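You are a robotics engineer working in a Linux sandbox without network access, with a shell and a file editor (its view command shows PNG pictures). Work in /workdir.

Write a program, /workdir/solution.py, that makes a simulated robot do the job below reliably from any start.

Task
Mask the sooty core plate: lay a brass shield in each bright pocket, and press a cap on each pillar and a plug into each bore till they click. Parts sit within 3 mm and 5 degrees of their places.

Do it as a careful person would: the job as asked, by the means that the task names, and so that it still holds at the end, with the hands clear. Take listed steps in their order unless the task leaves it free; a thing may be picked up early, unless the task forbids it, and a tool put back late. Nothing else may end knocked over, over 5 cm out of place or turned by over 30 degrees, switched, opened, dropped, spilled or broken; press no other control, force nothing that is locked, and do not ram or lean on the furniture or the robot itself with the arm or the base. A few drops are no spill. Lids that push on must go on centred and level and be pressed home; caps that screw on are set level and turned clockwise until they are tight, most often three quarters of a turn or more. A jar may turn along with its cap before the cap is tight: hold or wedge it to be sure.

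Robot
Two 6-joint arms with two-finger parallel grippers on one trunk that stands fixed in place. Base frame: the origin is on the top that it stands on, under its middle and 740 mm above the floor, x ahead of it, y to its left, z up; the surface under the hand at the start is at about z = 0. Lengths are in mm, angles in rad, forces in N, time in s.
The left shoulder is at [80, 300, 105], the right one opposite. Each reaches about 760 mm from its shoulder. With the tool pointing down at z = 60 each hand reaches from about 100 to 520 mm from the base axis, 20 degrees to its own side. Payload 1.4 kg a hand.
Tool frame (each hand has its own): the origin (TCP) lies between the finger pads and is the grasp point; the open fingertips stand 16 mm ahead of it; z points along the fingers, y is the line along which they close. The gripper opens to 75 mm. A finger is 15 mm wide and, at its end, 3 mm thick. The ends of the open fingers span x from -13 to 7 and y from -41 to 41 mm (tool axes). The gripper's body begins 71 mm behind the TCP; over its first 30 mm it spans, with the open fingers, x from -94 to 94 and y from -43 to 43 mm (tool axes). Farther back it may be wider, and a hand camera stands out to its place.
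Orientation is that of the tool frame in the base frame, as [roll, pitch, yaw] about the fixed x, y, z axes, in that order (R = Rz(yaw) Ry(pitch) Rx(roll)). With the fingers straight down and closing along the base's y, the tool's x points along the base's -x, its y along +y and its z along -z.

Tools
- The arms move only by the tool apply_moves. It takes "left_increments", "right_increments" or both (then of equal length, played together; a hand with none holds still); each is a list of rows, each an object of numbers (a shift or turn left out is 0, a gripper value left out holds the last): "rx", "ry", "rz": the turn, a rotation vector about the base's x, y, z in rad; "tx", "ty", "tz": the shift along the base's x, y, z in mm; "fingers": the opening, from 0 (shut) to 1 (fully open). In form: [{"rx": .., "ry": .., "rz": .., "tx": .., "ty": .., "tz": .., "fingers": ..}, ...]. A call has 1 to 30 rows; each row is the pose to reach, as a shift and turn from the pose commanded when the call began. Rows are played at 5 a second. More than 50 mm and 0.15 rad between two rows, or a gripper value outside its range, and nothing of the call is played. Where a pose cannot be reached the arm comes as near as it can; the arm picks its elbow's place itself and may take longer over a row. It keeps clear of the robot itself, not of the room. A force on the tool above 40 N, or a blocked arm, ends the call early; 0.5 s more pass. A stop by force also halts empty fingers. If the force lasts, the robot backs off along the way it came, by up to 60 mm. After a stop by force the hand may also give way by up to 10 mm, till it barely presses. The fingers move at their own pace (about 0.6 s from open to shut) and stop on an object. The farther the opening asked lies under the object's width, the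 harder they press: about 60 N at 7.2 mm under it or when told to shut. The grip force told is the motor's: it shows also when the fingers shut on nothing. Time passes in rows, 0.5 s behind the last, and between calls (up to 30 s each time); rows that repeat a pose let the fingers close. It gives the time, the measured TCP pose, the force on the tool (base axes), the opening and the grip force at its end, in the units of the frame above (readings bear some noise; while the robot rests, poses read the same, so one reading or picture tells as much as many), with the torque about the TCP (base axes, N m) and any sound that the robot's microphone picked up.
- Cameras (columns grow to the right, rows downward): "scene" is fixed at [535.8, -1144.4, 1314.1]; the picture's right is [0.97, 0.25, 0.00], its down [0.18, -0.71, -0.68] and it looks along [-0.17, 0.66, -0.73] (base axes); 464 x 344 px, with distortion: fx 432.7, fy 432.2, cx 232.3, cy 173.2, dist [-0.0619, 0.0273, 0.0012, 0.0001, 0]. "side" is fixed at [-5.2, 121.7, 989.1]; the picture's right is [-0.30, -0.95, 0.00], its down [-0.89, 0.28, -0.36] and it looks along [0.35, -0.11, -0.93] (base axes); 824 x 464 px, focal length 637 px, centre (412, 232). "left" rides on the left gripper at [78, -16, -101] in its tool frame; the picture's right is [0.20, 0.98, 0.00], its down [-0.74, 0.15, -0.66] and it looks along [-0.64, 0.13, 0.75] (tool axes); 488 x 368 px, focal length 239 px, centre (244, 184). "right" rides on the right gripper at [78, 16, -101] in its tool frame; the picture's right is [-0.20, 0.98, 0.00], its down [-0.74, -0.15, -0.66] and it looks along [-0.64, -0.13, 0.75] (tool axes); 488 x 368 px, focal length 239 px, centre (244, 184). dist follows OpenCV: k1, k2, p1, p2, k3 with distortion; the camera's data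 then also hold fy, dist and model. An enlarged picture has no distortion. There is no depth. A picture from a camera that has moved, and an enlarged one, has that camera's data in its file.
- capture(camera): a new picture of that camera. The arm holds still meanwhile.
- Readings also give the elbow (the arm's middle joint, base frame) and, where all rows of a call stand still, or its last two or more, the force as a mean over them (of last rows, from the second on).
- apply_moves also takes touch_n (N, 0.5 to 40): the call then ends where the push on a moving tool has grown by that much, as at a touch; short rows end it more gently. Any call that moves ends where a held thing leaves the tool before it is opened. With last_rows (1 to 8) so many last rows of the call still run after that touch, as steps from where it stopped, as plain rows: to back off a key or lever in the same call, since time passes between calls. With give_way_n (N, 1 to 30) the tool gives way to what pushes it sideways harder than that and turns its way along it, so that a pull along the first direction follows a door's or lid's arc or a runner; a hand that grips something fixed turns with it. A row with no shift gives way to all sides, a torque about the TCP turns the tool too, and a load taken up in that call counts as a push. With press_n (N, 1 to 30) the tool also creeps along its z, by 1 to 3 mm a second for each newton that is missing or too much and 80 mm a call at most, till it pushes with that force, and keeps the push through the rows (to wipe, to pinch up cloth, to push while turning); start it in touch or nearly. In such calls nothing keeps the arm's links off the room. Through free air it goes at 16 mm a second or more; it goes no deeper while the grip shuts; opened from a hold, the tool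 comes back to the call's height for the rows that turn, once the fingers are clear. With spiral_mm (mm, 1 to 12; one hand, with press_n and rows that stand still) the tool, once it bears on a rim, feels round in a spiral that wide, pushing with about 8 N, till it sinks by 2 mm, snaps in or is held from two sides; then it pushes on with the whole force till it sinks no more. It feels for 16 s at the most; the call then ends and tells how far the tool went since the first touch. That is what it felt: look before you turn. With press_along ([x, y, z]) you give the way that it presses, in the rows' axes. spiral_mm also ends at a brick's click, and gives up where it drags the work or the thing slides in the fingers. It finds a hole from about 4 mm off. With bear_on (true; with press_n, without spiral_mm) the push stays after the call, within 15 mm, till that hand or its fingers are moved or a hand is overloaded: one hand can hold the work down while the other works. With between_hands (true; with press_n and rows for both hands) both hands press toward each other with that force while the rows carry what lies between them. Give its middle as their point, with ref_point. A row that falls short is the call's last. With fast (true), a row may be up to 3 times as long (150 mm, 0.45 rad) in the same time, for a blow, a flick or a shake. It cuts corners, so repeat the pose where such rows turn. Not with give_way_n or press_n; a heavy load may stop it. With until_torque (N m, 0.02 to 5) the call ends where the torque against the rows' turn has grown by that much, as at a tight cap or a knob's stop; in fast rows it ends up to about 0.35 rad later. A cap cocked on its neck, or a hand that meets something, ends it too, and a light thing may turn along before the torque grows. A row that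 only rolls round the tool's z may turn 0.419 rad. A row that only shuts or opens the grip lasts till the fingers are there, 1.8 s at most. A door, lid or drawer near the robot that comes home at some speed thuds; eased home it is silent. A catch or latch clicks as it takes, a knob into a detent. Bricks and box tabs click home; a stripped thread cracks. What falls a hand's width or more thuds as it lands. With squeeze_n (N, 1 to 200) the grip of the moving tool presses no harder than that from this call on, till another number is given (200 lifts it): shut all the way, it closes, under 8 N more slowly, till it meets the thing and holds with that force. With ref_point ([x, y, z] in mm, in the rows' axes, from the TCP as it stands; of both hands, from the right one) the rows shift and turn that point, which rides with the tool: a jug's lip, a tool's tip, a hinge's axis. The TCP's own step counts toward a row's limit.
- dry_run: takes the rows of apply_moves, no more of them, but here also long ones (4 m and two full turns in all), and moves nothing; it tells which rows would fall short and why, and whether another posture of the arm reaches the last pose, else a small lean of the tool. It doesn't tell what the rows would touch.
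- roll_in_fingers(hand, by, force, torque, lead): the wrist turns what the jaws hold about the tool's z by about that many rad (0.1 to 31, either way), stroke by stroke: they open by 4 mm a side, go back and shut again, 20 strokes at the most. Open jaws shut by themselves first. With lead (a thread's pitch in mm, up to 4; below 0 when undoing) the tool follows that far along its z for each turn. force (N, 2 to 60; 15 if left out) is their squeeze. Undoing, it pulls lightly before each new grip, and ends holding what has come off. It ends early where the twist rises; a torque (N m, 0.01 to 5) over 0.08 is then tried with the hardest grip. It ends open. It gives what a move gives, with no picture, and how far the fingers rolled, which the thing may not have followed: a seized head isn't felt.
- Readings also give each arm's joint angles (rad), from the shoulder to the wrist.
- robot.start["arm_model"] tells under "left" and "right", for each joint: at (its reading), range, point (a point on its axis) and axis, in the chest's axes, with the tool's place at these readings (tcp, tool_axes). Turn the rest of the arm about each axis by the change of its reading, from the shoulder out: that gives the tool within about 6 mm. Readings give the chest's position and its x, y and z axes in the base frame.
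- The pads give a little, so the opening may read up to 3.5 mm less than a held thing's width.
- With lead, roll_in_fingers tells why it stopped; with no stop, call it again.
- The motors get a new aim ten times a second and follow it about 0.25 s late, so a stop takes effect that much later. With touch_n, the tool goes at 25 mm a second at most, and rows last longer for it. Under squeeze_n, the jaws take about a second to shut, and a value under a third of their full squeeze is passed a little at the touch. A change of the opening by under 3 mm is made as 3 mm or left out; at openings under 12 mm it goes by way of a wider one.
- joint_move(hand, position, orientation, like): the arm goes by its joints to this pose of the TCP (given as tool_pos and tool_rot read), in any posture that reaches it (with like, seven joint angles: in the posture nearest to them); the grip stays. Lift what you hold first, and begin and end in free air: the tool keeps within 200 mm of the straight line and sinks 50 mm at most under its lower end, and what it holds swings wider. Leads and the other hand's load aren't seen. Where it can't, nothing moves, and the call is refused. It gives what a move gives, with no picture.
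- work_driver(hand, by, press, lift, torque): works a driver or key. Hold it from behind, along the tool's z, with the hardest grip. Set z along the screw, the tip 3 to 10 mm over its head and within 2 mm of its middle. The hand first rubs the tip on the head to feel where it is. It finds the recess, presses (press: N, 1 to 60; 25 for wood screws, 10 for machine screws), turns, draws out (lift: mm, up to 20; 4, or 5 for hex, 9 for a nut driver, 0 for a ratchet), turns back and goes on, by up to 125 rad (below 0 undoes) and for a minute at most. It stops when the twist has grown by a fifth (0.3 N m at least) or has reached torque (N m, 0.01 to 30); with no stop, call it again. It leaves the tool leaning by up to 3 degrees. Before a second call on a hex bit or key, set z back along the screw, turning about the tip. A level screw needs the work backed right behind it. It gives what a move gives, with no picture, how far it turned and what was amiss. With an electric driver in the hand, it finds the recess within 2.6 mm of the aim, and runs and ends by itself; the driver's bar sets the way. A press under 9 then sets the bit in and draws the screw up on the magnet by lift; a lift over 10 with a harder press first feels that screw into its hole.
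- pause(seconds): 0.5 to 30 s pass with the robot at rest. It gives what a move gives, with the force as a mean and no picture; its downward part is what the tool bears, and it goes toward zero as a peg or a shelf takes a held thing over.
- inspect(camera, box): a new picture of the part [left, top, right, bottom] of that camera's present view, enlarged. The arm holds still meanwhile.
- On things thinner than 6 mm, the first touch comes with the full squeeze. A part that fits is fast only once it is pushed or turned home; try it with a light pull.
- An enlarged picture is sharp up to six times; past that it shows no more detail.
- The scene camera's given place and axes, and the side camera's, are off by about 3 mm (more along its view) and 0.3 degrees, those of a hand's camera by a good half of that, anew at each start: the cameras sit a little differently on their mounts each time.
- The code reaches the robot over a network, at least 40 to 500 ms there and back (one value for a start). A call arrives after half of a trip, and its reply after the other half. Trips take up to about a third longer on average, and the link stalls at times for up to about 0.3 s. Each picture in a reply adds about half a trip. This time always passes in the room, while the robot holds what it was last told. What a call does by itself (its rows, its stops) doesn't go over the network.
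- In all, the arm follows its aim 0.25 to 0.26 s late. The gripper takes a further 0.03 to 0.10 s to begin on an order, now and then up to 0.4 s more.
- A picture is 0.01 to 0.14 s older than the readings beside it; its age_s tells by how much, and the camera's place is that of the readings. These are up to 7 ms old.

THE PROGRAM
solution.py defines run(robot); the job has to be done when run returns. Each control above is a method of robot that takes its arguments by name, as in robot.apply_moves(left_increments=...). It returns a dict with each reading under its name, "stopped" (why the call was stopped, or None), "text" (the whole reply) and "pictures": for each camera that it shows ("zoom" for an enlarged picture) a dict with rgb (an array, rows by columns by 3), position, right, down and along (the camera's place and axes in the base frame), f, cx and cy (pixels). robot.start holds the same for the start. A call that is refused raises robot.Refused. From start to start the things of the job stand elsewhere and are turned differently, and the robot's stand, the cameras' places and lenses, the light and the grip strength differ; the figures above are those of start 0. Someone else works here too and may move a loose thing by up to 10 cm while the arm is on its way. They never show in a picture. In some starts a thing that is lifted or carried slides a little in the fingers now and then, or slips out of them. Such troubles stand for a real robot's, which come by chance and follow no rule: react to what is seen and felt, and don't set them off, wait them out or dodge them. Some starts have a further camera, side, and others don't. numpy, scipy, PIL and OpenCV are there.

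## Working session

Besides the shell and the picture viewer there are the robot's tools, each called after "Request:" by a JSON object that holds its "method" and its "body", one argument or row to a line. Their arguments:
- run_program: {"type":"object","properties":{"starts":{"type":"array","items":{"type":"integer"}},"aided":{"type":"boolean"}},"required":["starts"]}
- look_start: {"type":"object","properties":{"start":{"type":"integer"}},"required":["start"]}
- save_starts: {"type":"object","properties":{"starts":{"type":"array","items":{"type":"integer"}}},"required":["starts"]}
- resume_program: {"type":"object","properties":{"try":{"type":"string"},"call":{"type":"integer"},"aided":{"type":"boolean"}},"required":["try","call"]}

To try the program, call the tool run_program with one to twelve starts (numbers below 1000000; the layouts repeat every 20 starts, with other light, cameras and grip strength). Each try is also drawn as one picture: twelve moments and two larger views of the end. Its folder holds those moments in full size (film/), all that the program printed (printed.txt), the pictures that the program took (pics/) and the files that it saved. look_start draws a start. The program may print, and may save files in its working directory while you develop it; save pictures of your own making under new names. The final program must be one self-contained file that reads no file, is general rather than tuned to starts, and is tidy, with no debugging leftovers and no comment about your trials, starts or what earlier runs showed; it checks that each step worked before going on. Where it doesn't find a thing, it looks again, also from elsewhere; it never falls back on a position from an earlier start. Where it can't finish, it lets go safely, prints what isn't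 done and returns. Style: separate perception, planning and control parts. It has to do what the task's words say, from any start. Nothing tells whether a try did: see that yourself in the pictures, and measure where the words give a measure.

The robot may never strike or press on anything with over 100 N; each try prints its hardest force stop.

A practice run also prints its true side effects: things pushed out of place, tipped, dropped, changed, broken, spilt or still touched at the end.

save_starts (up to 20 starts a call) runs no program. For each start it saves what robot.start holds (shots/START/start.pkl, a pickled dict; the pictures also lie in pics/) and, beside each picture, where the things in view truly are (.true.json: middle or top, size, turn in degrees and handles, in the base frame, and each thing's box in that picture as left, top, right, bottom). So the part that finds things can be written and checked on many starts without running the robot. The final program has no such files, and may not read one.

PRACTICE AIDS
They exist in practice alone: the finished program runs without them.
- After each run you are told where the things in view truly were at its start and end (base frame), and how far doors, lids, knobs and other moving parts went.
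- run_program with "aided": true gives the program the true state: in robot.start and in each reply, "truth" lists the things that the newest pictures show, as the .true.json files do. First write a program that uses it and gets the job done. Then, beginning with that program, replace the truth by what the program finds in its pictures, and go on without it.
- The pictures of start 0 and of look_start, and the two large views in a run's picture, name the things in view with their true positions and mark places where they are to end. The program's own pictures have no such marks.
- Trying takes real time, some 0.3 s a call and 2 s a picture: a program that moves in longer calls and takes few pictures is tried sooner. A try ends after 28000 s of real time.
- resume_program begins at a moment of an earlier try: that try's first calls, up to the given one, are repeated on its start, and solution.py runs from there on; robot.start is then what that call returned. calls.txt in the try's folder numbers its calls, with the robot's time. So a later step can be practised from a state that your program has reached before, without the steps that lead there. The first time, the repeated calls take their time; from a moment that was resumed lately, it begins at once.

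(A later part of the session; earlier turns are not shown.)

```bash
cd /workdir && cat src/47_scene.py src/50_calibration.py src/60_space.py
```

```text
# ----------------------------------------------------------------------------
# Perception: what is known of the board and the parts on it
# ----------------------------------------------------------------------------


def rough_board(view):
    """The pose of the board in the frame in which the view is placed, up to a half turn."""
    cell, corner = 6.0, np.array([-300.0, -800.0])
    spots = np.stack(np.meshgrid(np.arange(230), np.arange(267), indexing="ij"), -1) * cell + corner
    spots = np.dstack([spots, np.full(spots.shape[:2], BOARD_TOP)])
    pixels = view.project(spots)
    seen = view.picture.contains(pixels) & ((spots - view.eye) @ view.camera[:3, 2] > 30.0)
    columns, rows = np.rint(pixels * seen[..., None]).astype(int).transpose(2, 0, 1)
    evidence = (np.where(view.masks["board"], 1.0, -1.0) * ~view.covered)[rows, columns] * seen
    grid = np.stack(np.meshgrid(*2 * [np.arange(-64, 65) * cell], indexing="ij"), -1)
    best = (-np.inf, None)
    for yaw in np.radians(np.arange(-90, 90, 3)):
        local = abs(grid @ rot(2, yaw)[:2, :2])
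        stencil = np.select([np.all(local < half, -1) for half in (PLATE_HALF, BOARD_HALF, BOARD_HALF + 40.0)],
                            [-1.5, 1.0, -0.7])
        scores = cv2.matchTemplate(evidence.astype(np.float32), stencil.astype(np.float32), cv2.TM_CCORR)
        _, score, _, (column, row) = cv2.minMaxLoc(scores)
        if score > best[0]:
            best = (score, pose(rot(2, yaw), np.append(corner + cell * np.array([row + 64, column + 64]), 0.0)))
    return best[1]


def rough_camera(view):
    """The camera's pose in the work frame, up to a half turn, from the board's colour alone."""
    start = inverse(rough_board(view)) @ view.camera
    spots = np.stack(np.meshgrid(*(np.arange(1, size, 3) for size in view.picture.size.astype(int))), -1).reshape(-1, 2)
    spots = spots[~view.covered[spots[:, 1], spots[:, 0]]]
    evidence = np.where(view.masks["board"][spots[:, 1], spots[:, 0]], 1.0, -1.0)

    def placed(step):
        swung = pose(turn(0.06 * step[3:]), np.zeros(3)) @ start
        height = start[2, 3] + 8.0 * step[2]
        return pose(swung[:3, :3], swung[:3, 3] * height / swung[2, 3] + np.append(20.0 * step[:2], 0.0))

    def within(camera, rays, half, height):
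        hits = camera[:2, 3] + rays[:, :2] * ((height - camera[2, 3]) / np.minimum(rays[:, 2:], -1e-3))
        return np.clip(0.5 + (half - abs(hits)).min(1) / 10.0, 0.0, 1.0)

    def misfit(step):
        camera = placed(step)
        rays = view.picture.rays(camera, spots)
        plate = np.maximum(*(within(camera, rays, PLATE_HALF, height) for height in (BOARD_TOP, PLATE_TOP)))
        return 15.0 * step @ step - evidence @ (within(camera, rays, BOARD_HALF, BOARD_TOP) * (1.0 - plate))

    return placed(minimize(misfit, np.zeros(6), method="BFGS", options={"eps": 0.02, "maxiter": 40}).x)


def first_camera_fit(pictures, told_tool, gap):
    """Find the fixture in a hand's pictures with nothing known.  Gives the fit and how sure its half turn is."""
    told = pictures[0].told_pose
    rough = rough_camera(View(pictures[0], told, hand_solids(told_tool, gap)))
    fits = [fit_camera(pictures, pose(rot(2, half_turn), np.zeros(3)) @ rough, doubt_of(15.0, 0.05),
                       lambda camera: hand_solids(camera @ inverse(told) @ told_tool, gap), reach=12)
            for half_turn in (0.0, np.pi)]
    fits.sort(key=lambda fit: -fit.matched)
    return fits[0], fits[0].matched - fits[1].matched


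def seat_near(part):
    """The seat on or over which a part stands, or None."""
    for seat in part.kind.seats:
        offset = part.place[:3, 3] - seat
        aside = 6.0 if part.kind.clicks else 14.0
        if np.linalg.norm(offset[:2]) < aside and -6.0 < offset[2] < part.kind.entry + 4.0 and part.tilt < 0.4:
            return seat
    return None


def on_level_ground(part):
    return part.tilt < 0.02 and seat_near(part) is None


def squared_axes(part, leeway):
    """The part's axes with its axis set upright or level, if it is that within the leeway."""
    axis, slope = part.place[:3, 2], wrapped(part.tilt, np.pi / 2)
    tilt = part.tilt - slope * (abs(slope) < leeway)
    return turned_onto(part.place[:3, :3], (rot(2, np.arctan2(axis[1], axis[0])) @ rot(1, tilt))[:, 2])


def settled(part, view, mask):
    """The part lying flat on the ground or in its pocket, if it is seen to be nearly so."""
    kind, seat, axes = part.kind, seat_near(part), squared_axes(part, 0.15)
    if seat is not None:
        if kind.clicks:
            return part
        heading = np.arctan2(axes[1, 0], axes[0, 0])
        sunk = replace(part, place=pose(rot(2, heading - wrapped(heading, np.pi)), seat))
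        sunk = fit_part(sunk, view, doubt_of((0.3, 0.3, 0.05), (0.001, 0.001, 0.01)), 1.2)
        fits = sunk.share > 0.3 and overlap(sunk, view, mask) > overlap(part, view, mask) - 0.025
        return sunk if fits and np.linalg.norm(sunk.place[:3, 3] - seat) < 1.5 else part
    anchor = kind.middle if kind.clicks else kind.face.mean(0)
    pixel = view.project(carry(part.place, anchor[None])[0])
    spot = view.point_at(pixel, carry(resting(kind, axes, part.middle), anchor[None])[0, 2])
    level = replace(part, place=pose(axes, spot - axes @ anchor))
    if np.linalg.norm(level.middle - part.middle) > (5.0 if kind.clicks else 10.0):
        return part
    return fit_level(level, view) if not kind.clicks and level.tilt < 0.01 else level


def colour_patches(view, colour, known):
    """Middles of the patches of a part's size and colour that no known solid explains."""
    scale = view.scale_at(known[0].corners[0]) if known else 1.0
    fresh = view.masks[colour] & ~view.shadow(known, 1.5 + 2.0 * min(scale, 2.0))
    fresh = cv2.morphologyEx(fresh.astype(np.uint8), cv2.MORPH_CLOSE, np.ones((3, 3)))
    _, _, stats, middles = cv2.connectedComponentsWithStats(fresh)
    patches = []
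    for area, pixel in zip(stats[1:, 4], middles[1:]):
        spot = view.point_at(pixel, BOARD_TOP + 13.0)
        size = area / view.scale_at(spot) ** 2
        if area > 25 and 90.0 < size < 4500.0 and np.all(abs(spot[:2]) < BOARD_HALF + (220.0, 130.0)):
            patches.append((size, pixel))
    return [pixel for _, pixel in sorted(patches, key=lambda patch: -patch[0])]


class Scene:
    """The parts whose places are known."""

    def __init__(self):
        self.parts = []

    def of_kind(self, kind):
        return [part for part in self.parts if part.kind is kind]

    def others(self, part):
        return [other for other in self.parts if other is not part]

    def solids(self, apart_from=None):
        return [solid for part in self.others(apart_from) for solid in part.solids]

    def filled(self):
        seats = [seat_near(part) for part in self.parts]
        return [tuple(seat[:2]) for seat in seats if seat is not None]

    def missing(self):
        return [kind for kind in KINDS if len(self.of_kind(kind)) < len(kind.seats)]

    def forget(self, part):
        self.parts = self.others(part)

    def note(self, part):
        """Keep a part, in the place of any that it shows to be gone."""
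        self.parts = [other for other in self.parts if np.linalg.norm(other.middle - part.middle) > 15.0]
        alike = self.of_kind(part.kind)
        if len(alike) >= len(part.kind.seats):
            self.forget(max(alike, key=lambda other: seat_near(other) is None))
        self.parts.append(part)

    def screens_before(self, part, eye):
        """The solids that may stand between the eye and a part."""
        distance = np.linalg.norm(part.middle - eye)
        near = [other for other in self.others(part) if np.linalg.norm(other.middle - eye) < distance + 10.0
                and 15.0 < np.linalg.norm(other.middle - part.middle) < 130.0]
        fixed = [solid for solid in PILLAR_SOLIDS if np.linalg.norm(solid.corners.mean(0) - eye) < distance + 10.0
                 and np.linalg.norm(solid.corners.mean(0)[:2] - part.middle[:2]) > 8.0]
        if ground_height(part.middle) < PLATE_TOP:
            fixed += [PLATE] + [ring for ring in RING_SOLIDS if np.linalg.norm(ring.corners.mean(0) - part.middle) < 50.0]
        return [solid for other in near for solid in other.solids] + fixed

    def mask_for(self, part, view):
        """Where a part's colour shows in a view, other than on parts of the same colour."""
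        colour = part.kind.colour
        mask = view.masks[colour] | (view.masks["glare"] & (colour == "brass"))
        alike = [solid for other in self.others(part) if other.kind.colour == colour for solid in other.solids]
        return mask & ~(view.shadow(alike, 1.0) & ~view.shadow(part.solids))

    def drop_vanished(self, view):
        """Forget the parts that should show in this view and do not."""
        for part in list(self.parts):
            if not view.picture.contains(view.project(part.middle), 10.0):
                continue
            points = carry(part.place, 0.6 * (part.kind.solids[-1].corners - part.kind.grip) + part.kind.grip)
            for screen in self.screens_before(part, view.eye):
                points = points[~screen.hides(view.eye, points, 1.0)] if len(points) else points
            pixels = view.project(points)
            columns, rows = np.rint(pixels[view.picture.contains(pixels, 1.0)]).astype(int).T
            shown = ~(view.covered | view.masks["dark"])[rows, columns]
            if shown.sum() > 0.6 * len(part.kind.solids[-1].corners):
                colours = [part.kind.colour] + ["glare"] * (part.kind.colour == "brass")
                if sum(view.masks[colour][rows, columns] for colour in colours)[shown].mean() < 0.3:
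                    self.forget(part)


class Coverage:
    """How much a look at each spot on and round the board is worth while a part is missing."""

    def __init__(self):
        grid = np.stack(np.meshgrid(np.arange(-300, 301, 25.0), np.arange(-400, 401, 25.0)), -1).reshape(-1, 2)
        self.spots = np.array([(*spot, ground_height(spot) + 12.0) for spot in grid])
        self.usual = np.exp(-np.linalg.norm(np.maximum(abs(grid) - BOARD_HALF, 0.0), axis=1) / 45.0)
        self.worth = self.usual.copy()

    def lost_near(self, point):
        self.worth = self.usual * 0.5 + 4.0 * np.exp(-np.linalg.norm(self.spots[:, :2] - point[:2], axis=1) / 60.0)

    def shown(self, view, camera):
        """The spots that a camera like the view's shows well from this pose."""
        pixels = view.picture.project(camera, self.spots)
        sight = camera[:3, 3] - self.spots
        shown = view.picture.contains(pixels, 20.0) & (unit(sight)[:, 2] > 0.45) & (sight @ camera[:3, 2] < 0.0)
        shown &= (np.linalg.norm(sight, axis=1) < 480.0) & ~PLATE.hides(camera[:3, 3], self.spots)
        columns, rows = np.rint(pixels * shown[:, None]).astype(int).T
        return shown & ~view.near_covered[rows, columns]

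    def note(self, view):
        self.worth[self.shown(view, view.camera)] *= 0.15

    def best_spots(self, count):
        """The middles of the regions that are most worth a look."""
        nearness = np.exp(-np.sum((self.spots[:, None, :2] - self.spots[:, :2]) ** 2, 2) / 90.0**2)
        worth, chosen = self.worth, []
        for _ in range(count):
            chosen.append(np.argmax(nearness @ worth))
            worth = worth * (1.0 - nearness[chosen[-1]])
        return self.spots[chosen]
# ----------------------------------------------------------------------------
# Perception: where a hand truly is, learnt from what its camera sees
# ----------------------------------------------------------------------------


def gravity_torques(hand, q):
    """The torque (N m) that the arm's own weight puts on each joint, roughly."""
    tool, points, axes = chain(hand, q)
    weights = np.array([0.0, 1.2, 1.0, 0.45, 0.4, 0.7]) * 9.81e-3
    middles = np.vstack([(points[:4] + points[1:5]) / 2, points[4] + 20 * tool[:3, 2],
                         points[4] + 75 * tool[:3, 2] + 4 * tool[:3, 0]])
    levers = np.cumsum((weights[:, None] * middles)[::-1], 0)[::-1]
    levers -= np.cumsum(weights[::-1])[::-1, None] * points
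    return np.sum(axes * np.cross(levers, -UP), 1)


@dataclass
class Sighting:
    q: np.ndarray
    play: np.ndarray
    camera: np.ndarray
    weight: np.ndarray


class Calibration:
    """Maps one arm's joint readings to its true pose in the work frame.

    The unknowns are the base's pose, the joints' zero errors, their sag, their play under
    motion and under weight, and the camera's seat on the hand.
    """

    BASE, ZERO, SAG, PLAY, DROP, SEAT = (slice(6 * i, 6 * i + 6) for i in range(6))
    EXPECTED = np.concatenate([
        np.zeros(12), np.array([0, 0.45, 0.05, 5, 4.5, 0]) * 1e-3,
        np.array([-2.3, -0.3, -0.3, -0.6, -1, -0.8]) * 1e-3,
        np.array([0, 0, 0, 1.4, 1, 0]) * 1e-3, np.zeros(6)])
    SPREAD = np.concatenate([
        (30, 30, 5, 0.013, 0.013, 0.08), (0.01, 0.012, 0.012, 0.03, 0.035, 0.055),
        np.array([1e-3, 0.3, 0.3, 2, 2, 1e-3]) * 1e-3, np.full(6, 5e-4),
        np.array([1e-3, 1e-3, 1e-3, 1.2, 0.5, 1e-3]) * 1e-3, (1.2, 1.2, 1.2, 0.0025, 0.0025, 0.0025)])
    JITTER = np.array([1.2, 0.6, 0.4, 1.0, 1.0, 0.8]) * 1e-3

    def __init__(self, hand, seat, base):
        self.hand, self.told_seat, self.told_base = hand, seat, base
        self.values, self.covariance = self.EXPECTED.copy(), np.diag(self.SPREAD**2)
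        self.sightings = []

    @property
    def base(self):
        """The pose of the robot's base frame in the work frame."""
        return nudged(self.told_base, self.values[self.BASE])

    @property
    def seat(self):
        return nudged(self.told_seat, self.values[self.SEAT])

    def slack_terms(self, q, play):
        load = gravity_torques(self.hand, q)
        return np.hstack([np.diag(term) for term in (np.ones(6), load, play, np.tanh(load / 0.05))])

    def true_joints(self, q, play):
        return q + self.slack_terms(q, play) @ self.values[6:30]

    def tool(self, q, play):
        return self.base @ forward(self.hand, self.true_joints(q, play))

    def readings_for(self, tool, play):
        """The joint readings at which the tool truly stands at the given pose."""
        true = joints_for(self.hand, inverse(self.base) @ tool)
        q = true - self.values[self.ZERO]
        for _ in range(2):
            q = q + true - self.true_joints(q, play)
        return q

    def usual_offset(self):
        return self.values[self.ZERO] + self.values[self.SAG] * (0, 7.5, 5.2, 0.2, 0, 0)

    def rough_tools(self, q):
        """As tool, less exactly, for a stack of readings."""
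        return self.base @ forward(self.hand, q + self.usual_offset())

    def rough_readings(self, tools):
        """As readings_for, less exactly, for a stack of poses."""
        return joints_for(self.hand, inverse(self.base) @ tools) - self.usual_offset()

    def linearised(self, q, play):
        """The camera's pose, its rates by the unknowns and the covariance of its jitter."""
        base = self.base
        tool, points, axes = chain(self.hand, self.true_joints(q, play))
        camera = base @ tool @ self.seat
        eye, points, axes = camera[:3, 3], carry(base, points), axes @ base[:3, :3].T
        joints = np.concatenate([np.cross(axes, eye - points), axes], 1).T
        by_base = np.eye(6)
        by_base[:3, 3:] = np.cross(np.eye(3), eye - base[:3, 3]).T
        by_seat = np.kron(np.eye(2), (base @ tool)[:3, :3])
        rates = np.hstack([by_base, joints @ self.slack_terms(q, play), by_seat])
        return camera, rates, (joints * self.JITTER**2) @ joints.T

    def expected_camera(self, q, play):
        camera, rates, jitter = self.linearised(q, play)
        return camera, rates @ self.covariance @ rates.T + jitter

    def learn(self, q, play, fit):
        noise = np.linalg.inv(fit.information + np.diag([1e-4] * 3 + [1.0] * 3))
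        noise += self.linearised(q, play)[2] + np.diag([0.1] * 3 + [4e-4] * 3) ** 2
        self.sightings.append(Sighting(q, play, fit.camera, np.linalg.inv(noise)))
        for _ in range(3 if len(self.sightings) < 6 else 1):
            information = np.diag(self.SPREAD**-2.0)
            pull = information @ (self.EXPECTED - self.values)
            for sighting in self.sightings[:12] + self.sightings[12:][-48:]:
                camera, rates, _ = self.linearised(sighting.q, sighting.play)
                miss = difference(sighting.camera, camera)
                misfit = miss @ sighting.weight @ miss if len(self.sightings) > 6 else 0.0
                weighted = rates.T @ sighting.weight / max(1.0, misfit / 15.0)
                information += weighted @ rates
                pull += weighted @ miss
            self.covariance = np.linalg.inv(information)
            self.values = self.values + self.covariance @ pull
# ----------------------------------------------------------------------------
# Planning: free space and paths through it
# ----------------------------------------------------------------------------

TALL = 900.0
RESTING_JOINTS = np.array([-0.6, 0.0, 1.55, 1.2, np.pi / 2, 0.0])


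def finger_points():
    cuts, points = np.array(FINGER_CUTS[::-1], float), []
    for z in (16, 10, 3, -5, -15, -25, -35, -43, -50, -63):
        back, front, thick = (np.interp(z, cuts[:, 0], cuts[:, i]) for i in (1, 2, 3))
        across = np.linspace(back, front, 2 + int((front - back) / 14))
        points += [(x, y, z) for x in across for y in (0.0, thick)]
    return np.array(points)


FINGER_POINTS = finger_points()
# Spheres (x, y, z, radius) round the rest of the hand: palm, wrist and the camera's rod.
BODY_SPHERES = np.array(
    [(x, y, -76.0, 13.0) for x in (-83.0, -55.0, -28.0, -1.0) for y in (-34.0, -11.0, 11.0, 34.0)]
    + [(-44.0, 0.0, z, radius) for z, radius in ((-105.0, 45.0), (-140.0, 36.0), (-170.0, 45.0))]
    + [(x, 0.0, -118.0, 16.0) for x in (15.0, 45.0)])


def hand_spheres(hand, gap, load=None):
    """Spheres round the hand and what it holds, each with the room that it should keep."""
    fingers = [(FINGER_POINTS + (0.0, gap / 2, 0.0)) * (1.0, sense, 1.0) for sense in (1, -1)]
    spheres = np.vstack([np.pad(np.vstack(fingers), ((0, 0), (0, 1))), BODY_SPHERES,
                         (85.0, -17.0 * SIDE[hand], -109.0, 17.0)])
    spheres[:, 3] += 1.5 + 0.03 * np.linalg.norm(spheres[:, :3] - (0.0, 0.0, 12.0), axis=1)
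    if load is not None:
        spheres = np.vstack([spheres, np.pad(carry(load.place, load.kind.corners[::5]), ((0, 0), (0, 1)))])
    return spheres


class Space:
    """The room round one hand: every obstacle is taken as its outline from above, drawn up to its top."""

    CORNER, CELL, CELLS = np.array([-480.0, -700.0]), 1.25, (768, 1120)

    def __init__(self, hand, base, parts):
        side = SIDE[hand]
        robot = [circle(55.0, TALL), circle(65.0, 200.0, shoulder(hand)),
                 rectangle(np.array([300.0, 200.0]), TALL, (60.0, -530.0 * side))]
        surroundings = [rectangle(np.array([100.0, 700.0]), TALL, (420.0, 0.0))] + [
            rectangle(np.array([250.0, 150.0]), top, (50.0, sense * (BOARD_HALF[1] + gap + 150.0)))
            for sense in (1, -1) for gap, top in ((55.0, 70.0), (90.0, 150.0))]
        fixture = [rectangle(BOARD_HALF, BOARD_TOP), rectangle(PLATE_HALF, PLATE_TOP)]
        fixture += [circle(outer, RING_TOP, (x, y)) for x, y, _, outer in RINGS]
        fixture += [circle(radius, PILLAR_TOP, (x, y)) for x, y, radius in PILLARS]
        outlines = [carry(base, outline) for outline in robot] + surroundings + fixture
        outlines += [solid.corners for part in parts for solid in part.solids]
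        self.layers, free = [], np.ones(self.CELLS, np.uint8)
        outlines.sort(key=lambda outline: -outline[:, 2].max())
        while outlines:
            top = outlines[0][:, 2].max()
            while outlines and outlines[0][:, 2].max() > top - 1.2:
                cells = (outlines.pop(0)[:, 1::-1] - self.CORNER[::-1]) / self.CELL
                cv2.fillConvexPoly(free, cv2.convexHull((8 * cells).astype(np.int32)), 0, shift=3)
            self.layers.append((top, (self.CELL * cv2.distanceTransform(free, cv2.DIST_L2, 5)).ravel() ** 2))

    def cell_of(self, points):
        cells = np.clip((points[..., :2] - self.CORNER) / self.CELL + 0.5, 0, np.array(self.CELLS) - 1).astype(np.int32)
        return cells[..., 0] * self.CELLS[1] + cells[..., 1]

    def distance(self, points):
        cells, height = self.cell_of(points), points[..., 2].astype(np.float32)
        squared = np.maximum(height, 0.0) ** 2
        for top, aside in self.layers:
            squared = np.minimum(squared, aside[cells] + np.maximum(height - np.float32(top), 0.0) ** 2)
        return np.sqrt(squared)

    def room_beside(self, points):
        """How far it is, on the level, to anything that stands on the board."""
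        aside = [aside for top, aside in self.layers if top > BOARD_TOP + 4.0][-1]
        return np.sqrt(aside[self.cell_of(points)])

    def slack(self, tools, spheres):
        """The least room to spare round the spheres, for each tool pose."""
        return (self.distance(carry(tools, spheres[:, :3])) - spheres[:, 3]).min(-1)


def reach_margin(q):
    """As joint_margin, and the arm must not swing in toward the robot's middle."""
    return np.minimum(joint_margin(q), np.nan_to_num(1.35 - q[..., 0]))


def raised(hand, q, lift):
    """Joint angles with the hand higher by about the lift; the wrist gives way at its stop."""
    higher = joints_for(hand, shifted(forward(hand, q), lift * UP))
    if np.isnan(higher).any():
        higher = q - (0.0, lift / 450.0, 0.0, 0.0, 0.0, 0.0)
    return np.clip(higher, np.minimum(JOINT_LOW + 0.04, q), np.maximum(JOINT_HIGH - 0.04, q))


def plan_path(calibration, space, spheres, start, goal):
    """The corners of the lowest path between two postures that keeps clear of everything."""
    hand, best = calibration.hand, (-np.inf, None)
    for height in (-np.inf, 70.0, 90.0, 110.0, 130.0, 160.0, 200.0, 250.0):
        lifts = [height - calibration.rough_tools(q)[2, 3] for q in (start, goal)]
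        over = [raised(hand, q, lift) if lift > 0 else q for q, lift in zip((start, goal), lifts)]
        corners = np.array([start, *over, goal])
        steps = np.vstack([np.linspace(a, b, count) for a, b, count in zip(corners, corners[1:], (8, 50, 8))])
        tools = calibration.rough_tools(steps)
        slack = space.slack(tools, spheres)
        wanted = np.minimum.reduce([np.full(len(steps), 14.0)] + [
            slack[end] - 1.0 + 0.25 * np.linalg.norm(tools[:, :3, 3] - tools[end, :3, 3], axis=1) for end in (0, -1)])
        spare = (slack - wanted).min()
        if spare > best[0]:
            best = (spare, corners[1:])
        if spare >= 0.0:
            break
    return best[1]
```

```bash
cd /workdir && cat src/62_grasps.py src/65_routes.py src/70_arm.py
```

```text
# ----------------------------------------------------------------------------
# Planning: grasps and viewpoints
# ----------------------------------------------------------------------------

HEADINGS = np.arange(24) * np.pi / 12
SLANT_STEP = np.pi / 36
SLANTS = wrapped(np.arange(72) * SLANT_STEP)
PINCH = np.array([-1.0, 0.0, 10.0])
LEAST_PINCH_HEIGHT = 12.5
HOVER = 34.0
SIDE_ROOM = 6.0


@dataclass
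class Grip:
    """Tool poses in a part's frame, one for each slant: each turn of the hand about the closing line."""

    holds: np.ndarray
    width: float
    cost: float = 0.0

    @property
    def gap(self):
        return self.width + 2 * SIDE_ROOM


def grips_of(kind):
    """The ways to take a part: across its axis, or by its two ends."""

    def grip(axes, point, width, cost=0.0):
        axes = axes @ tool_axes(0.0, SLANTS)
        return Grip(pose(axes, point - axes @ PINCH), width, cost)

    grips = [grip(rot(2, heading), kind.grip, 2 * kind.grip_radius) for heading in HEADINGS[:12 if kind.oblong else 1]]
    if kind.clicks:
        grips += [grip(rot(0, sense * np.pi / 2), kind.middle, kind.height, 1.0) for sense in (1, -1)]
    return grips


def spins_of(kind, places, count=24):
    """For each place, those that look the same."""
    count = 2 if kind.oblong else count
    return places[..., None, :, :] @ pose(rot(2, np.arange(count) * 2 * np.pi / count), np.zeros(3))


def levelled(part):
    """The part's place with its axis set upright or level if it nearly is, and its y axis level."""
    axes = squared_axes(part, 0.1)
    if not part.kind.oblong:
        axes = rot(2, np.arctan2(axes[1, 2], axes[0, 2])) @ rot(1, angle_between(axes[:, 2], UP))
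    return pose(axes, part.grip - axes @ part.kind.grip)


def clear_of_ground(kind, place):
    """The place, raised as far as the fingertips need to clear the ground beside the part."""
    grip = carry(place, kind.grip[None])[0]
    return shifted(place, max(ground_height(grip) + LEAST_PINCH_HEIGHT - grip[2], 0.0) * UP)


def pose_costs(calibration, space, tools, gap, rise):
    """How risky it is to go straight down to each tool pose from `rise` above it."""
    costs = np.full(tools.shape[:-2], np.inf)
    chosen = (tools[..., 2, 2] < -0.42) & (abs(tools[..., 2, 1]) < 0.52)
    margin = np.minimum(*(reach_margin(calibration.rough_readings(shifted(tools[chosen], lift * UP)))
                          for lift in (-5.0, rise)))
    chosen[chosen], margin = margin > 0.05, margin[margin > 0.05]
    if chosen.any():
        tools = tools[chosen]
        slack = space.slack(tools, hand_spheres(calibration.hand, gap))
        reach = np.linalg.norm((carry(inverse(calibration.base), tools[:, :3, 3]) - shoulder(calibration.hand))[:, :2], axis=1)
        risk = (1.5 * np.exp(-slack / 2.5) + 6.0 * np.maximum(0.16 - margin, 0.0) + 4.0 * abs(tools[:, 2, 1])
                + (np.maximum(reach - 440.0, 0.0) / 120.0) ** 2 + 1.0 + tools[:, 2, 2])
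        eyes, pinches = carry(shifted(tools, 0.4 * rise * UP), np.array([calibration.seat[:3, 3], PINCH])).swapaxes(0, 1)
        risk += 2.0 * ~in_plain_sight(space, eyes, pinches) + 3.0 * np.maximum(0.25 - unit(eyes - pinches)[:, 2], 0.0)
        costs[chosen] = np.where(slack > -1.5, risk, np.inf)
    return costs


def sight_line(hand):
    """A line of sight, in the tool frame, through the part of the picture that the fingers leave free."""
    return unit(np.array([-0.33, 0.08 * SIDE[hand], 0.94]))


def viewpoints(calibration, space, targets, distances):
    """Postures, with their cameras, that look at one of the targets from one of the distances."""
    axes = tool_axes(HEADINGS[:, None], np.radians(np.arange(-30, 50, 10))).reshape(-1, 3, 3)
    ahead = [calibration.seat[:3, 3] + distance * sight_line(calibration.hand) for distance in distances]
    tools = np.vstack([pose(axes, target - axes @ point) for target in targets for point in ahead])
    q = calibration.rough_readings(tools)
    keep = reach_margin(q) > 0.06
    if keep.any():
        keep[keep] = space.slack(tools[keep], hand_spheres(calibration.hand, 30.0)) > 16.0
    return q[keep], tools[keep] @ calibration.seat


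def in_plain_sight(space, eyes, targets):
    """Which eyes have nothing between them and their targets."""
    steps = np.array([30.0, 40.0, 50.0, 65.0, 80.0, 100.0])[:, None, None]
    return (space.distance(targets + unit(eyes - targets) * steps) > 9.0).all(0)


class Failures:
    """The tool poses at which steps failed, so that the next try is made in another way."""

    def __init__(self):
        self.poses = {hand: [] for hand in SIDE}

    def note(self, hand, tool):
        self.poses[hand].append(tool)

    def costs(self, hand, tools):
        costs = np.zeros(tools.shape[:-2])
        for failed in self.poses[hand]:
            apart = np.sum((tools[..., :3, 3] - failed[:3, 3]) ** 2, -1) / 35.0**2
            turned_by = 3.0 - np.einsum("...ij,ij->...", tools[..., :3, :3], failed[:3, :3])
            costs += 0.8 * np.exp(-apart - turned_by / 0.45**2)
        return costs
# ----------------------------------------------------------------------------
# Planning: routes that take a part to its seat, if need be by way of stops on the
# board where it is put down and taken anew, so as to stand it up or change hands
# ----------------------------------------------------------------------------

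TRANSFER_COST = 2.0
SEAT_LEEWAY = 0.09
SEAT_HOVER = 12.0
FINGERTIPS = np.array([1.0, 0.0, 16.0])
HEAD_GRIP = np.array([-1.0, 0.0, 6.0])


@dataclass
class Transfer:
    """One pick and put.  `pick` and `put` are tool poses; `hold` is the tool's pose in the part's frame."""

    hand: str
    part: Part
    grip: Grip
    hold: np.ndarray
    pick: np.ndarray
    put: np.ndarray
    seat: np.ndarray
    cost: float


@dataclass
class Press:
    """A push on a seated part.  `point` is where its top lies in the tool frame; with no `gap` the fingers stay shut."""

    hand: str
    part: Part
    tool: np.ndarray
    point: np.ndarray
    gap: float
    cost: float


class Stations:
    """Places of a part, each with its spins, and what each hand's grips cost there."""

    def __init__(self, places, grips, rooms, failures, rise, leeway=0.0, extra=0.0):
        self.places, self.grips = places, grips
        self.take, self.spin, self.give, self.tip = {}, {}, {}, {}
        tips = np.arange(-int(leeway / SLANT_STEP), int(leeway / SLANT_STEP) + 1)
        for calibration, space in rooms:
            hand = calibration.hand
            poses = (places[:, :, None] @ grip.holds for grip in grips)
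            costs = np.stack([pose_costs(calibration, space, tools, grip.gap, rise) + failures.costs(hand, tools)
                              + grip.cost for grip, tools in zip(grips, poses)], 2)
            self.take[hand], self.spin[hand] = costs.min(1), costs.argmin(1)
            tipped = np.stack([np.roll(self.take[hand], tip, 2) + 1.2 * (tip * SLANT_STEP / max(leeway, 0.01)) ** 2
                               for tip in tips])
            self.give[hand] = tipped.min(0) + np.reshape(extra, (-1, 1, 1))
            self.tip[hand] = tips[tipped.argmin(0)]

    def tool(self, hand, station, grip, slant, giving):
        if giving:
            slant = (slant - self.tip[hand][station, grip, slant]) % len(SLANTS)
        return self.places[station, self.spin[hand][station, grip, slant]] @ self.grips[grip].holds[slant]


def free_spots(space, count=14):
    """Spots with plenty of room round them, well spread; those on the board come first."""
    spots = [(x, sense * y) for y in (155, 200, 245, 290) for x in (-90, -45, 0, 45, 90) for sense in (1, -1)]
    spots += [(-190, y) for y in (-150, -75, 0, 75, 150)]
    spots = np.array([(*spot, ground_height(np.array(spot))) for spot in spots], float)
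    spots = spots[space.room_beside(spots) > 36.0]
    chosen = list(spots[np.argsort(np.linalg.norm(spots[:, :2] - (-40.0, 0.0), axis=1))[:1]])
    while 0 < len(chosen) < min(count, len(spots)):
        apart = np.linalg.norm(spots[:, None] - chosen, axis=2).min(1)
        chosen.append(spots[np.argmax(apart * np.where(spots[:, 2] > 0, 1.0, 0.5))])
    return chosen


def stops_for(kind, grips, rooms, failures):
    """The stations at which a part of this kind may be put down on its way."""
    spots = free_spots(rooms[0][1])
    if not spots:
        return []
    stops = []
    ways = [(0.0, HEADINGS[:12 if kind.oblong else 1], 24, kind.leeway, 0.04 / max(kind.leeway, 0.04) * kind.clicks)]
    ways += [(np.pi / 2, HEADINGS, 2, 0.18, 0.3)] * kind.clicks
    for tilt, headings, spins, leeway, cost in ways:
        places = [clear_of_ground(kind, resting(kind, rot(2, heading) @ rot(1, tilt), spot))
                  for spot in spots for heading in headings]
        extra = np.repeat([cost + 0.6 * (spot[2] < BOARD_TOP) for spot in spots], len(headings))
        stops.append(Stations(spins_of(kind, np.array(places), spins), grips, rooms, failures, HOVER, leeway, extra))
    return stops


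def first_transfer(part, start, stops, goal, seat):
    """The first transfer on the cheapest route from the start to the goal, which lies over the seat.

    How a shield sits in the fingers is known well only if it is taken from level ground.
    """

    def onward(ahead):
        return {hand: np.minimum.reduce([(stations.give[hand] + rest[:, None, None]).min(0) for stations, rest in ahead])
                for hand in SIDE}

    ahead = [(goal, np.zeros(1))]
    for _ in range(2):
        costs = onward(ahead)
        ahead[1:] = [(stop, TRANSFER_COST + np.minimum(*((stop.take[hand] + costs[hand]).min((1, 2)) for hand in SIDE)))
                     for stop in stops]
    if stops and not (part.kind.clicks or on_level_ground(part)):
        del ahead[0]
    totals = {hand: TRANSFER_COST + start.take[hand][0] + costs for hand, costs in onward(ahead).items()}
    hand = min(SIDE, key=lambda side: totals[side].min())
    grip, slant = np.unravel_index(totals[hand].argmin(), totals[hand].shape)
    choices = [(stations.give[hand][:, grip, slant] + rest, stations) for stations, rest in ahead]
    costs, stations = min(choices, key=lambda choice: choice[0].min())
    return Transfer(hand, part, start.grips[grip], start.grips[grip].holds[slant],
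                    start.tool(hand, 0, grip, slant, False), stations.tool(hand, costs.argmin(), grip, slant, True),
                    seat if stations is goal else None, totals[hand].min())


def plan_transfer(calibrations, scene, parts, seats, failures):
    """The next transfer that brings one of these like parts nearer to one of the seats, or None."""
    kind = parts[0].kind
    grips = grips_of(kind)

    def rooms(apart_from):
        return [(calibration, Space(calibration.hand, calibration.base, scene.others(apart_from)))
                for calibration in calibrations]

    stops, routes = stops_for(kind, grips, rooms(None), failures), []
    for part in parts:
        room = rooms(part)
        start = Stations(spins_of(kind, clear_of_ground(kind, levelled(part))[None]), grips, room, failures, HOVER)
        routes.append([])
        for seat in seats:
            goal = Stations(spins_of(kind, pose(np.eye(3), seat + kind.release * UP)[None]), grips, room, failures,
                            kind.entry + SEAT_HOVER - kind.release, SEAT_LEEWAY * kind.clicks)
            routes[-1].append(first_transfer(part, start, stops, goal, seat))
    pairings = [[row[column] for row, column in zip(routes, order)] for order in permutations(range(len(seats)))]
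    pairing = min(pairings, key=lambda chosen: sum(min(route.cost, 100.0) for route in chosen))
    best = min(pairing, key=lambda route: route.cost)
    return best if np.isfinite(best.cost) else None


def plan_press(calibrations, scene, part, failures, gripped):
    """The press that is as upright as can be, or None."""
    point, gap = (HEAD_GRIP, 2 * (part.kind.grip_radius + SIDE_ROOM)) if gripped else (FINGERTIPS, 0.0)
    axes = tool_axes(HEADINGS[:, None], np.radians(np.arange(-30, 45, 5))).reshape(-1, 3, 3)
    tools, choices = pose(axes, seat_near(part) + part.kind.height * UP - axes @ point), []
    for calibration in calibrations:
        space = Space(calibration.hand, calibration.base, scene.others(part))
        costs = pose_costs(calibration, space, tools, gap, HOVER)
        costs += 8.0 * (1.0 + axes[:, 2, 2]) + failures.costs(calibration.hand, tools)
        choices.append(Press(calibration.hand, part, tools[np.argmin(costs)], point, gap, costs.min()))
    best = min(choices, key=lambda choice: choice.cost)
    return best if np.isfinite(best.cost) else None
# ----------------------------------------------------------------------------
# Control: one arm with its gripper and its camera
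# ----------------------------------------------------------------------------

FULL_GAP = 75.0


class Trouble(Exception):
    """A step did not work; the job takes a new look and goes on."""


class Link:
    """The robot's controls, with the newest readings and the joints' aims, as far as these are known."""

    def __init__(self, robot):
        self.robot, self.readings, self.clicks = robot, robot.start, 0
        self.aims = {}

    def call(self, control, **arguments):
        try:
            reply = getattr(self.robot, control)(**arguments)
        except self.robot.Refused as refusal:
            raise Trouble(f"{control} was refused: {refusal}") from refusal
        if "left_tool_pos" in reply:
            self.readings = reply
        self.clicks += "snap" in str(reply.get("heard"))
        if reply.get("stopped"):
            self.aims.clear()
            raise Trouble(f"{control} {reply['stopped']}")
        return reply


class Arm:
    """Moves an arm joint by joint.  Each joint is a spring toward its aim, with friction and play."""

    STIFFNESS = np.array([80.0, 80.0, 80.0, 10.0, 10.0, 10.0]) * 1e3
    # How far an aim has to lead (rad) before its joint moves: without load, and for each N m.
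    FRICTION = np.array([4.0, 3.0, 7.0, 8.5, 8.5, 6.5]) * 1e-3
    FRICTION_BY_LOAD = np.array([0.0, 1.3, 0.0, 0.0, 0.0, 0.0]) * 1e-3
    BACKLASH = 4.6e-3

    def __init__(self, link, hand):
        self.link, self.hand = link, hand
        self.play, self.leads = np.zeros(6), np.ones((2, 6))
        camera = Picture(link.readings["pictures"][hand]).told_pose
        self.calibration = Calibration(hand, inverse(self.read_pose) @ camera, np.eye(4))
        self.correction = np.eye(4)
        self.load, self.cast = None, np.zeros(2)

    def read(self, name):
        return self.link.readings[f"{self.hand}_{name}"]

    @property
    def read_pose(self):
        return pose(Rotation.from_euler("xyz", self.read("tool_rot")).as_matrix(), self.read("tool_pos"))

    @property
    def q(self):
        q = joints_for(self.hand, self.read_pose)
        return np.delete(self.read("joint angles"), 2) if np.isnan(q).any() else q

    @property
    def gap(self):
        return self.read("finger_gap")

    @property
    def tool(self):
        """Where the tool truly is, in the work frame."""
        return self.correction @ self.calibration.tool(self.q, self.play)

    @property
    def held(self):
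        """The load, placed in the work frame."""
        return replace(self.load, place=self.tool @ self.load.place)

    def readings_for(self, tool):
        goal = inverse(self.correction) @ tool
        ahead = self.calibration.readings_for(goal, self.play) - self.q
        return self.calibration.readings_for(goal, np.clip(self.play + 2 * ahead / self.BACKLASH, -1.0, 1.0))

    def friction(self, q):
        return self.FRICTION + self.FRICTION_BY_LOAD * abs(gravity_torques(self.hand, q))

    def rates(self, point):
        """How a point of the hand (tool frame) shifts and turns in the work frame with each joint."""
        tool, points, axes = chain(self.hand, self.q)
        rates = np.concatenate([np.cross(axes, carry(tool, point[None]) - points), axes], 1).T
        return np.kron(np.eye(2), self.calibration.base[:3, :3]) @ rates

    def anchor(self):
        """Command the present pose outright, so that the aim from which rows count is known."""
        aim = self.q
        tool = forward(self.hand, aim)
        self.link.call("joint_move", hand=self.hand, position=tool[:3, 3].tolist(),
                       orientation=Rotation.from_matrix(tool[:3, :3]).as_euler("xyz").tolist(),
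                       like=list(self.read("joint angles")))
        self.link.aims[self.hand] = aim

    def spaced(self, start, end, pace):
        """Joint angles from start (left out) to end, close enough together for rows."""
        count = 1
        while True:
            steps = np.linspace(start, end, count + 1)
            poses = forward(self.hand, steps)
            sizes = np.array([difference(b, a) for a, b in zip(poses, poses[1:])]).reshape(-1, 2, 3)
            excess = (np.linalg.norm(sizes, axis=2) / (45.0 * pace, 0.13 * pace)).max()
            if not excess > 1.0:
                return steps[1:]
            count = int(np.ceil(count * excess))

    def send(self, corners, gap=None, pace=1.0, hold=0, **options):
        """Lead the joints' aims through these corners."""
        known = self.link.aims
        if self.hand not in known:
            self.anchor()
        corners = [known[self.hand], *np.clip(corners, JOINT_LOW + 0.005, JOINT_HIGH - 0.005)]
        aims = np.vstack([self.spaced(a, b, pace) for a, b in zip(corners, corners[1:])] + corners[-1:] * hold)
        fingers = {} if gap is None else {"fingers": float(np.clip(gap / FULL_GAP, 0.0, 1.0))}
        for first in range(0, len(aims), 30):
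            start, batch = forward(self.hand, known[self.hand]), aims[first:first + 30]
            rows = [dict(zip(("tx", "ty", "tz", "rx", "ry", "rz"), difference(aim, start).tolist()), **fingers)
                    for aim in forward(self.hand, batch)]
            self.link.call("apply_moves", **{f"{self.hand}_increments": rows}, **options)
            known[self.hand] = batch[-1]

    def follow(self, corners, gap=None, pace=1.0, hold=0, lead=1.0):
        """Move through these joint readings, each aim leading by so many times its joint's friction."""
        before = last = self.q
        aims, sense = [], None
        for corner in corners:
            if np.isnan(corner).any():
                raise Trouble(f"the {self.hand} arm cannot reach there")
            if abs(corner - last).max() < 1e-5:
                continue
            new = np.clip((corner - last) / 7e-4, -1.0, 1.0)
            if abs(corner - last).max() > 0.02 and (sense is None or abs(new - sense).max() > 0.5):
                aims.append(last + lead * new * self.friction(last))
            aims.append(corner + lead * new * self.friction(corner))
            self.play = np.clip(self.play + 2 * (last - before) / self.BACKLASH, -1.0, 1.0)
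            before, last, sense = last, corner, new
        self.send(aims or [last], gap, pace, hold)
        self.play = np.clip(self.play + 2 * (self.q - before) / self.BACKLASH, -1.0, 1.0)

    def glide(self, goal, gap=None, pace=0.25):
        """Move the tool along a straight line."""
        start = self.tool
        step = difference(goal, start)
        count = int(np.linalg.norm(step[:3]) / (40.0 * pace) + np.linalg.norm(step[3:]) / 0.1) + 1
        corners = np.array([self.readings_for(nudged(start, step * (i + 1) / count)) for i in range(count)])
        corners = np.clip(corners[~np.isnan(corners).any(1)], JOINT_LOW + 0.02, JOINT_HIGH - 0.02)
        self.follow(corners, gap, max(pace, 0.5), hold=1)

    def home_in(self, goal, point, tolerance, swing=(0.02, 0.02, 0.03), tries=12):
        """Bring a point of the hand (tool frame) to where the goal pose puts it; tolerances are per axis."""
        at = pose(np.eye(3), point)
        tolerance = np.concatenate([np.broadcast_to(tolerance, 3), swing])
        for _ in range(tries):
            miss = difference(goal @ at, self.tool @ at) / tolerance
            if max(np.linalg.norm(miss[:2]), *abs(miss[2:])) < 1.0:
                return True
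            before, step = self.q, self.small_step(self.rates(point) / tolerance[:, None], miss)
            ways = (step > 0).astype(int), np.arange(6)
            self.follow([before + step], lead=0.9 * self.leads[ways])
            short = np.sign(step) * (before + step - self.q) / self.friction(before)
            self.leads[ways] = np.clip(self.leads[ways] + 0.5 * short, 0.6, 1.7)
        return False

    @staticmethod
    def small_step(rates, miss):
        """Joint changes that mend a small miss.  Every joint that moves adds scatter, so few are used."""
        best = (np.inf, None)
        for used in list(np.ndindex(*6 * [2]))[1:]:
            chosen = rates * used
            step = np.linalg.solve(chosen.T @ chosen + np.eye(6) / 0.04**2, chosen.T @ miss)
            cost = np.sum((miss - rates @ step) ** 2) + np.sum((chosen * 1e-3) ** 2) + np.sum((step / 0.04) ** 2)
            if cost < best[0]:
                best = (cost, step)
        return best[1]

    def push(self, point, force):
        """Exert a force (N, work frame) at a point of the hand (tool frame) until the next move."""
        q, rates = self.q, self.rates(point)
        motion = np.linalg.lstsq(rates, np.concatenate([unit(force), np.zeros(3)]), rcond=None)[0]
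        lead = rates[:3].T @ force / self.STIFFNESS + np.tanh(motion / 1e-3) * self.friction(q)
        self.send([q + lead], pace=0.15, hold=2)

    def relax(self):
        """Take all push off the joints."""
        self.send([self.q], pace=0.4, hold=1)

    def set_fingers(self, gap, **options):
        self.send([self.q], gap, hold=1, **options)

    def capture(self):
        return Picture(self.link.call("capture", camera=self.hand)["pictures"][self.hand], self.cast)

    def enlarge(self, wide, pixel, half):
        """An enlarged picture round a pixel; `half` is half its height in the wide picture's pixels."""
        half = np.clip(half, wide.size[1] / 12, wide.size[1] / 2.2) * wide.size / wide.size[1]
        middle = np.clip(pixel + 0.5, half, wide.size - half)
        box = [float(value) for value in (*(middle - half), *(middle + half))]
        return Picture(self.link.call("inspect", camera=self.hand, box=box)["pictures"]["zoom"], self.cast)
```

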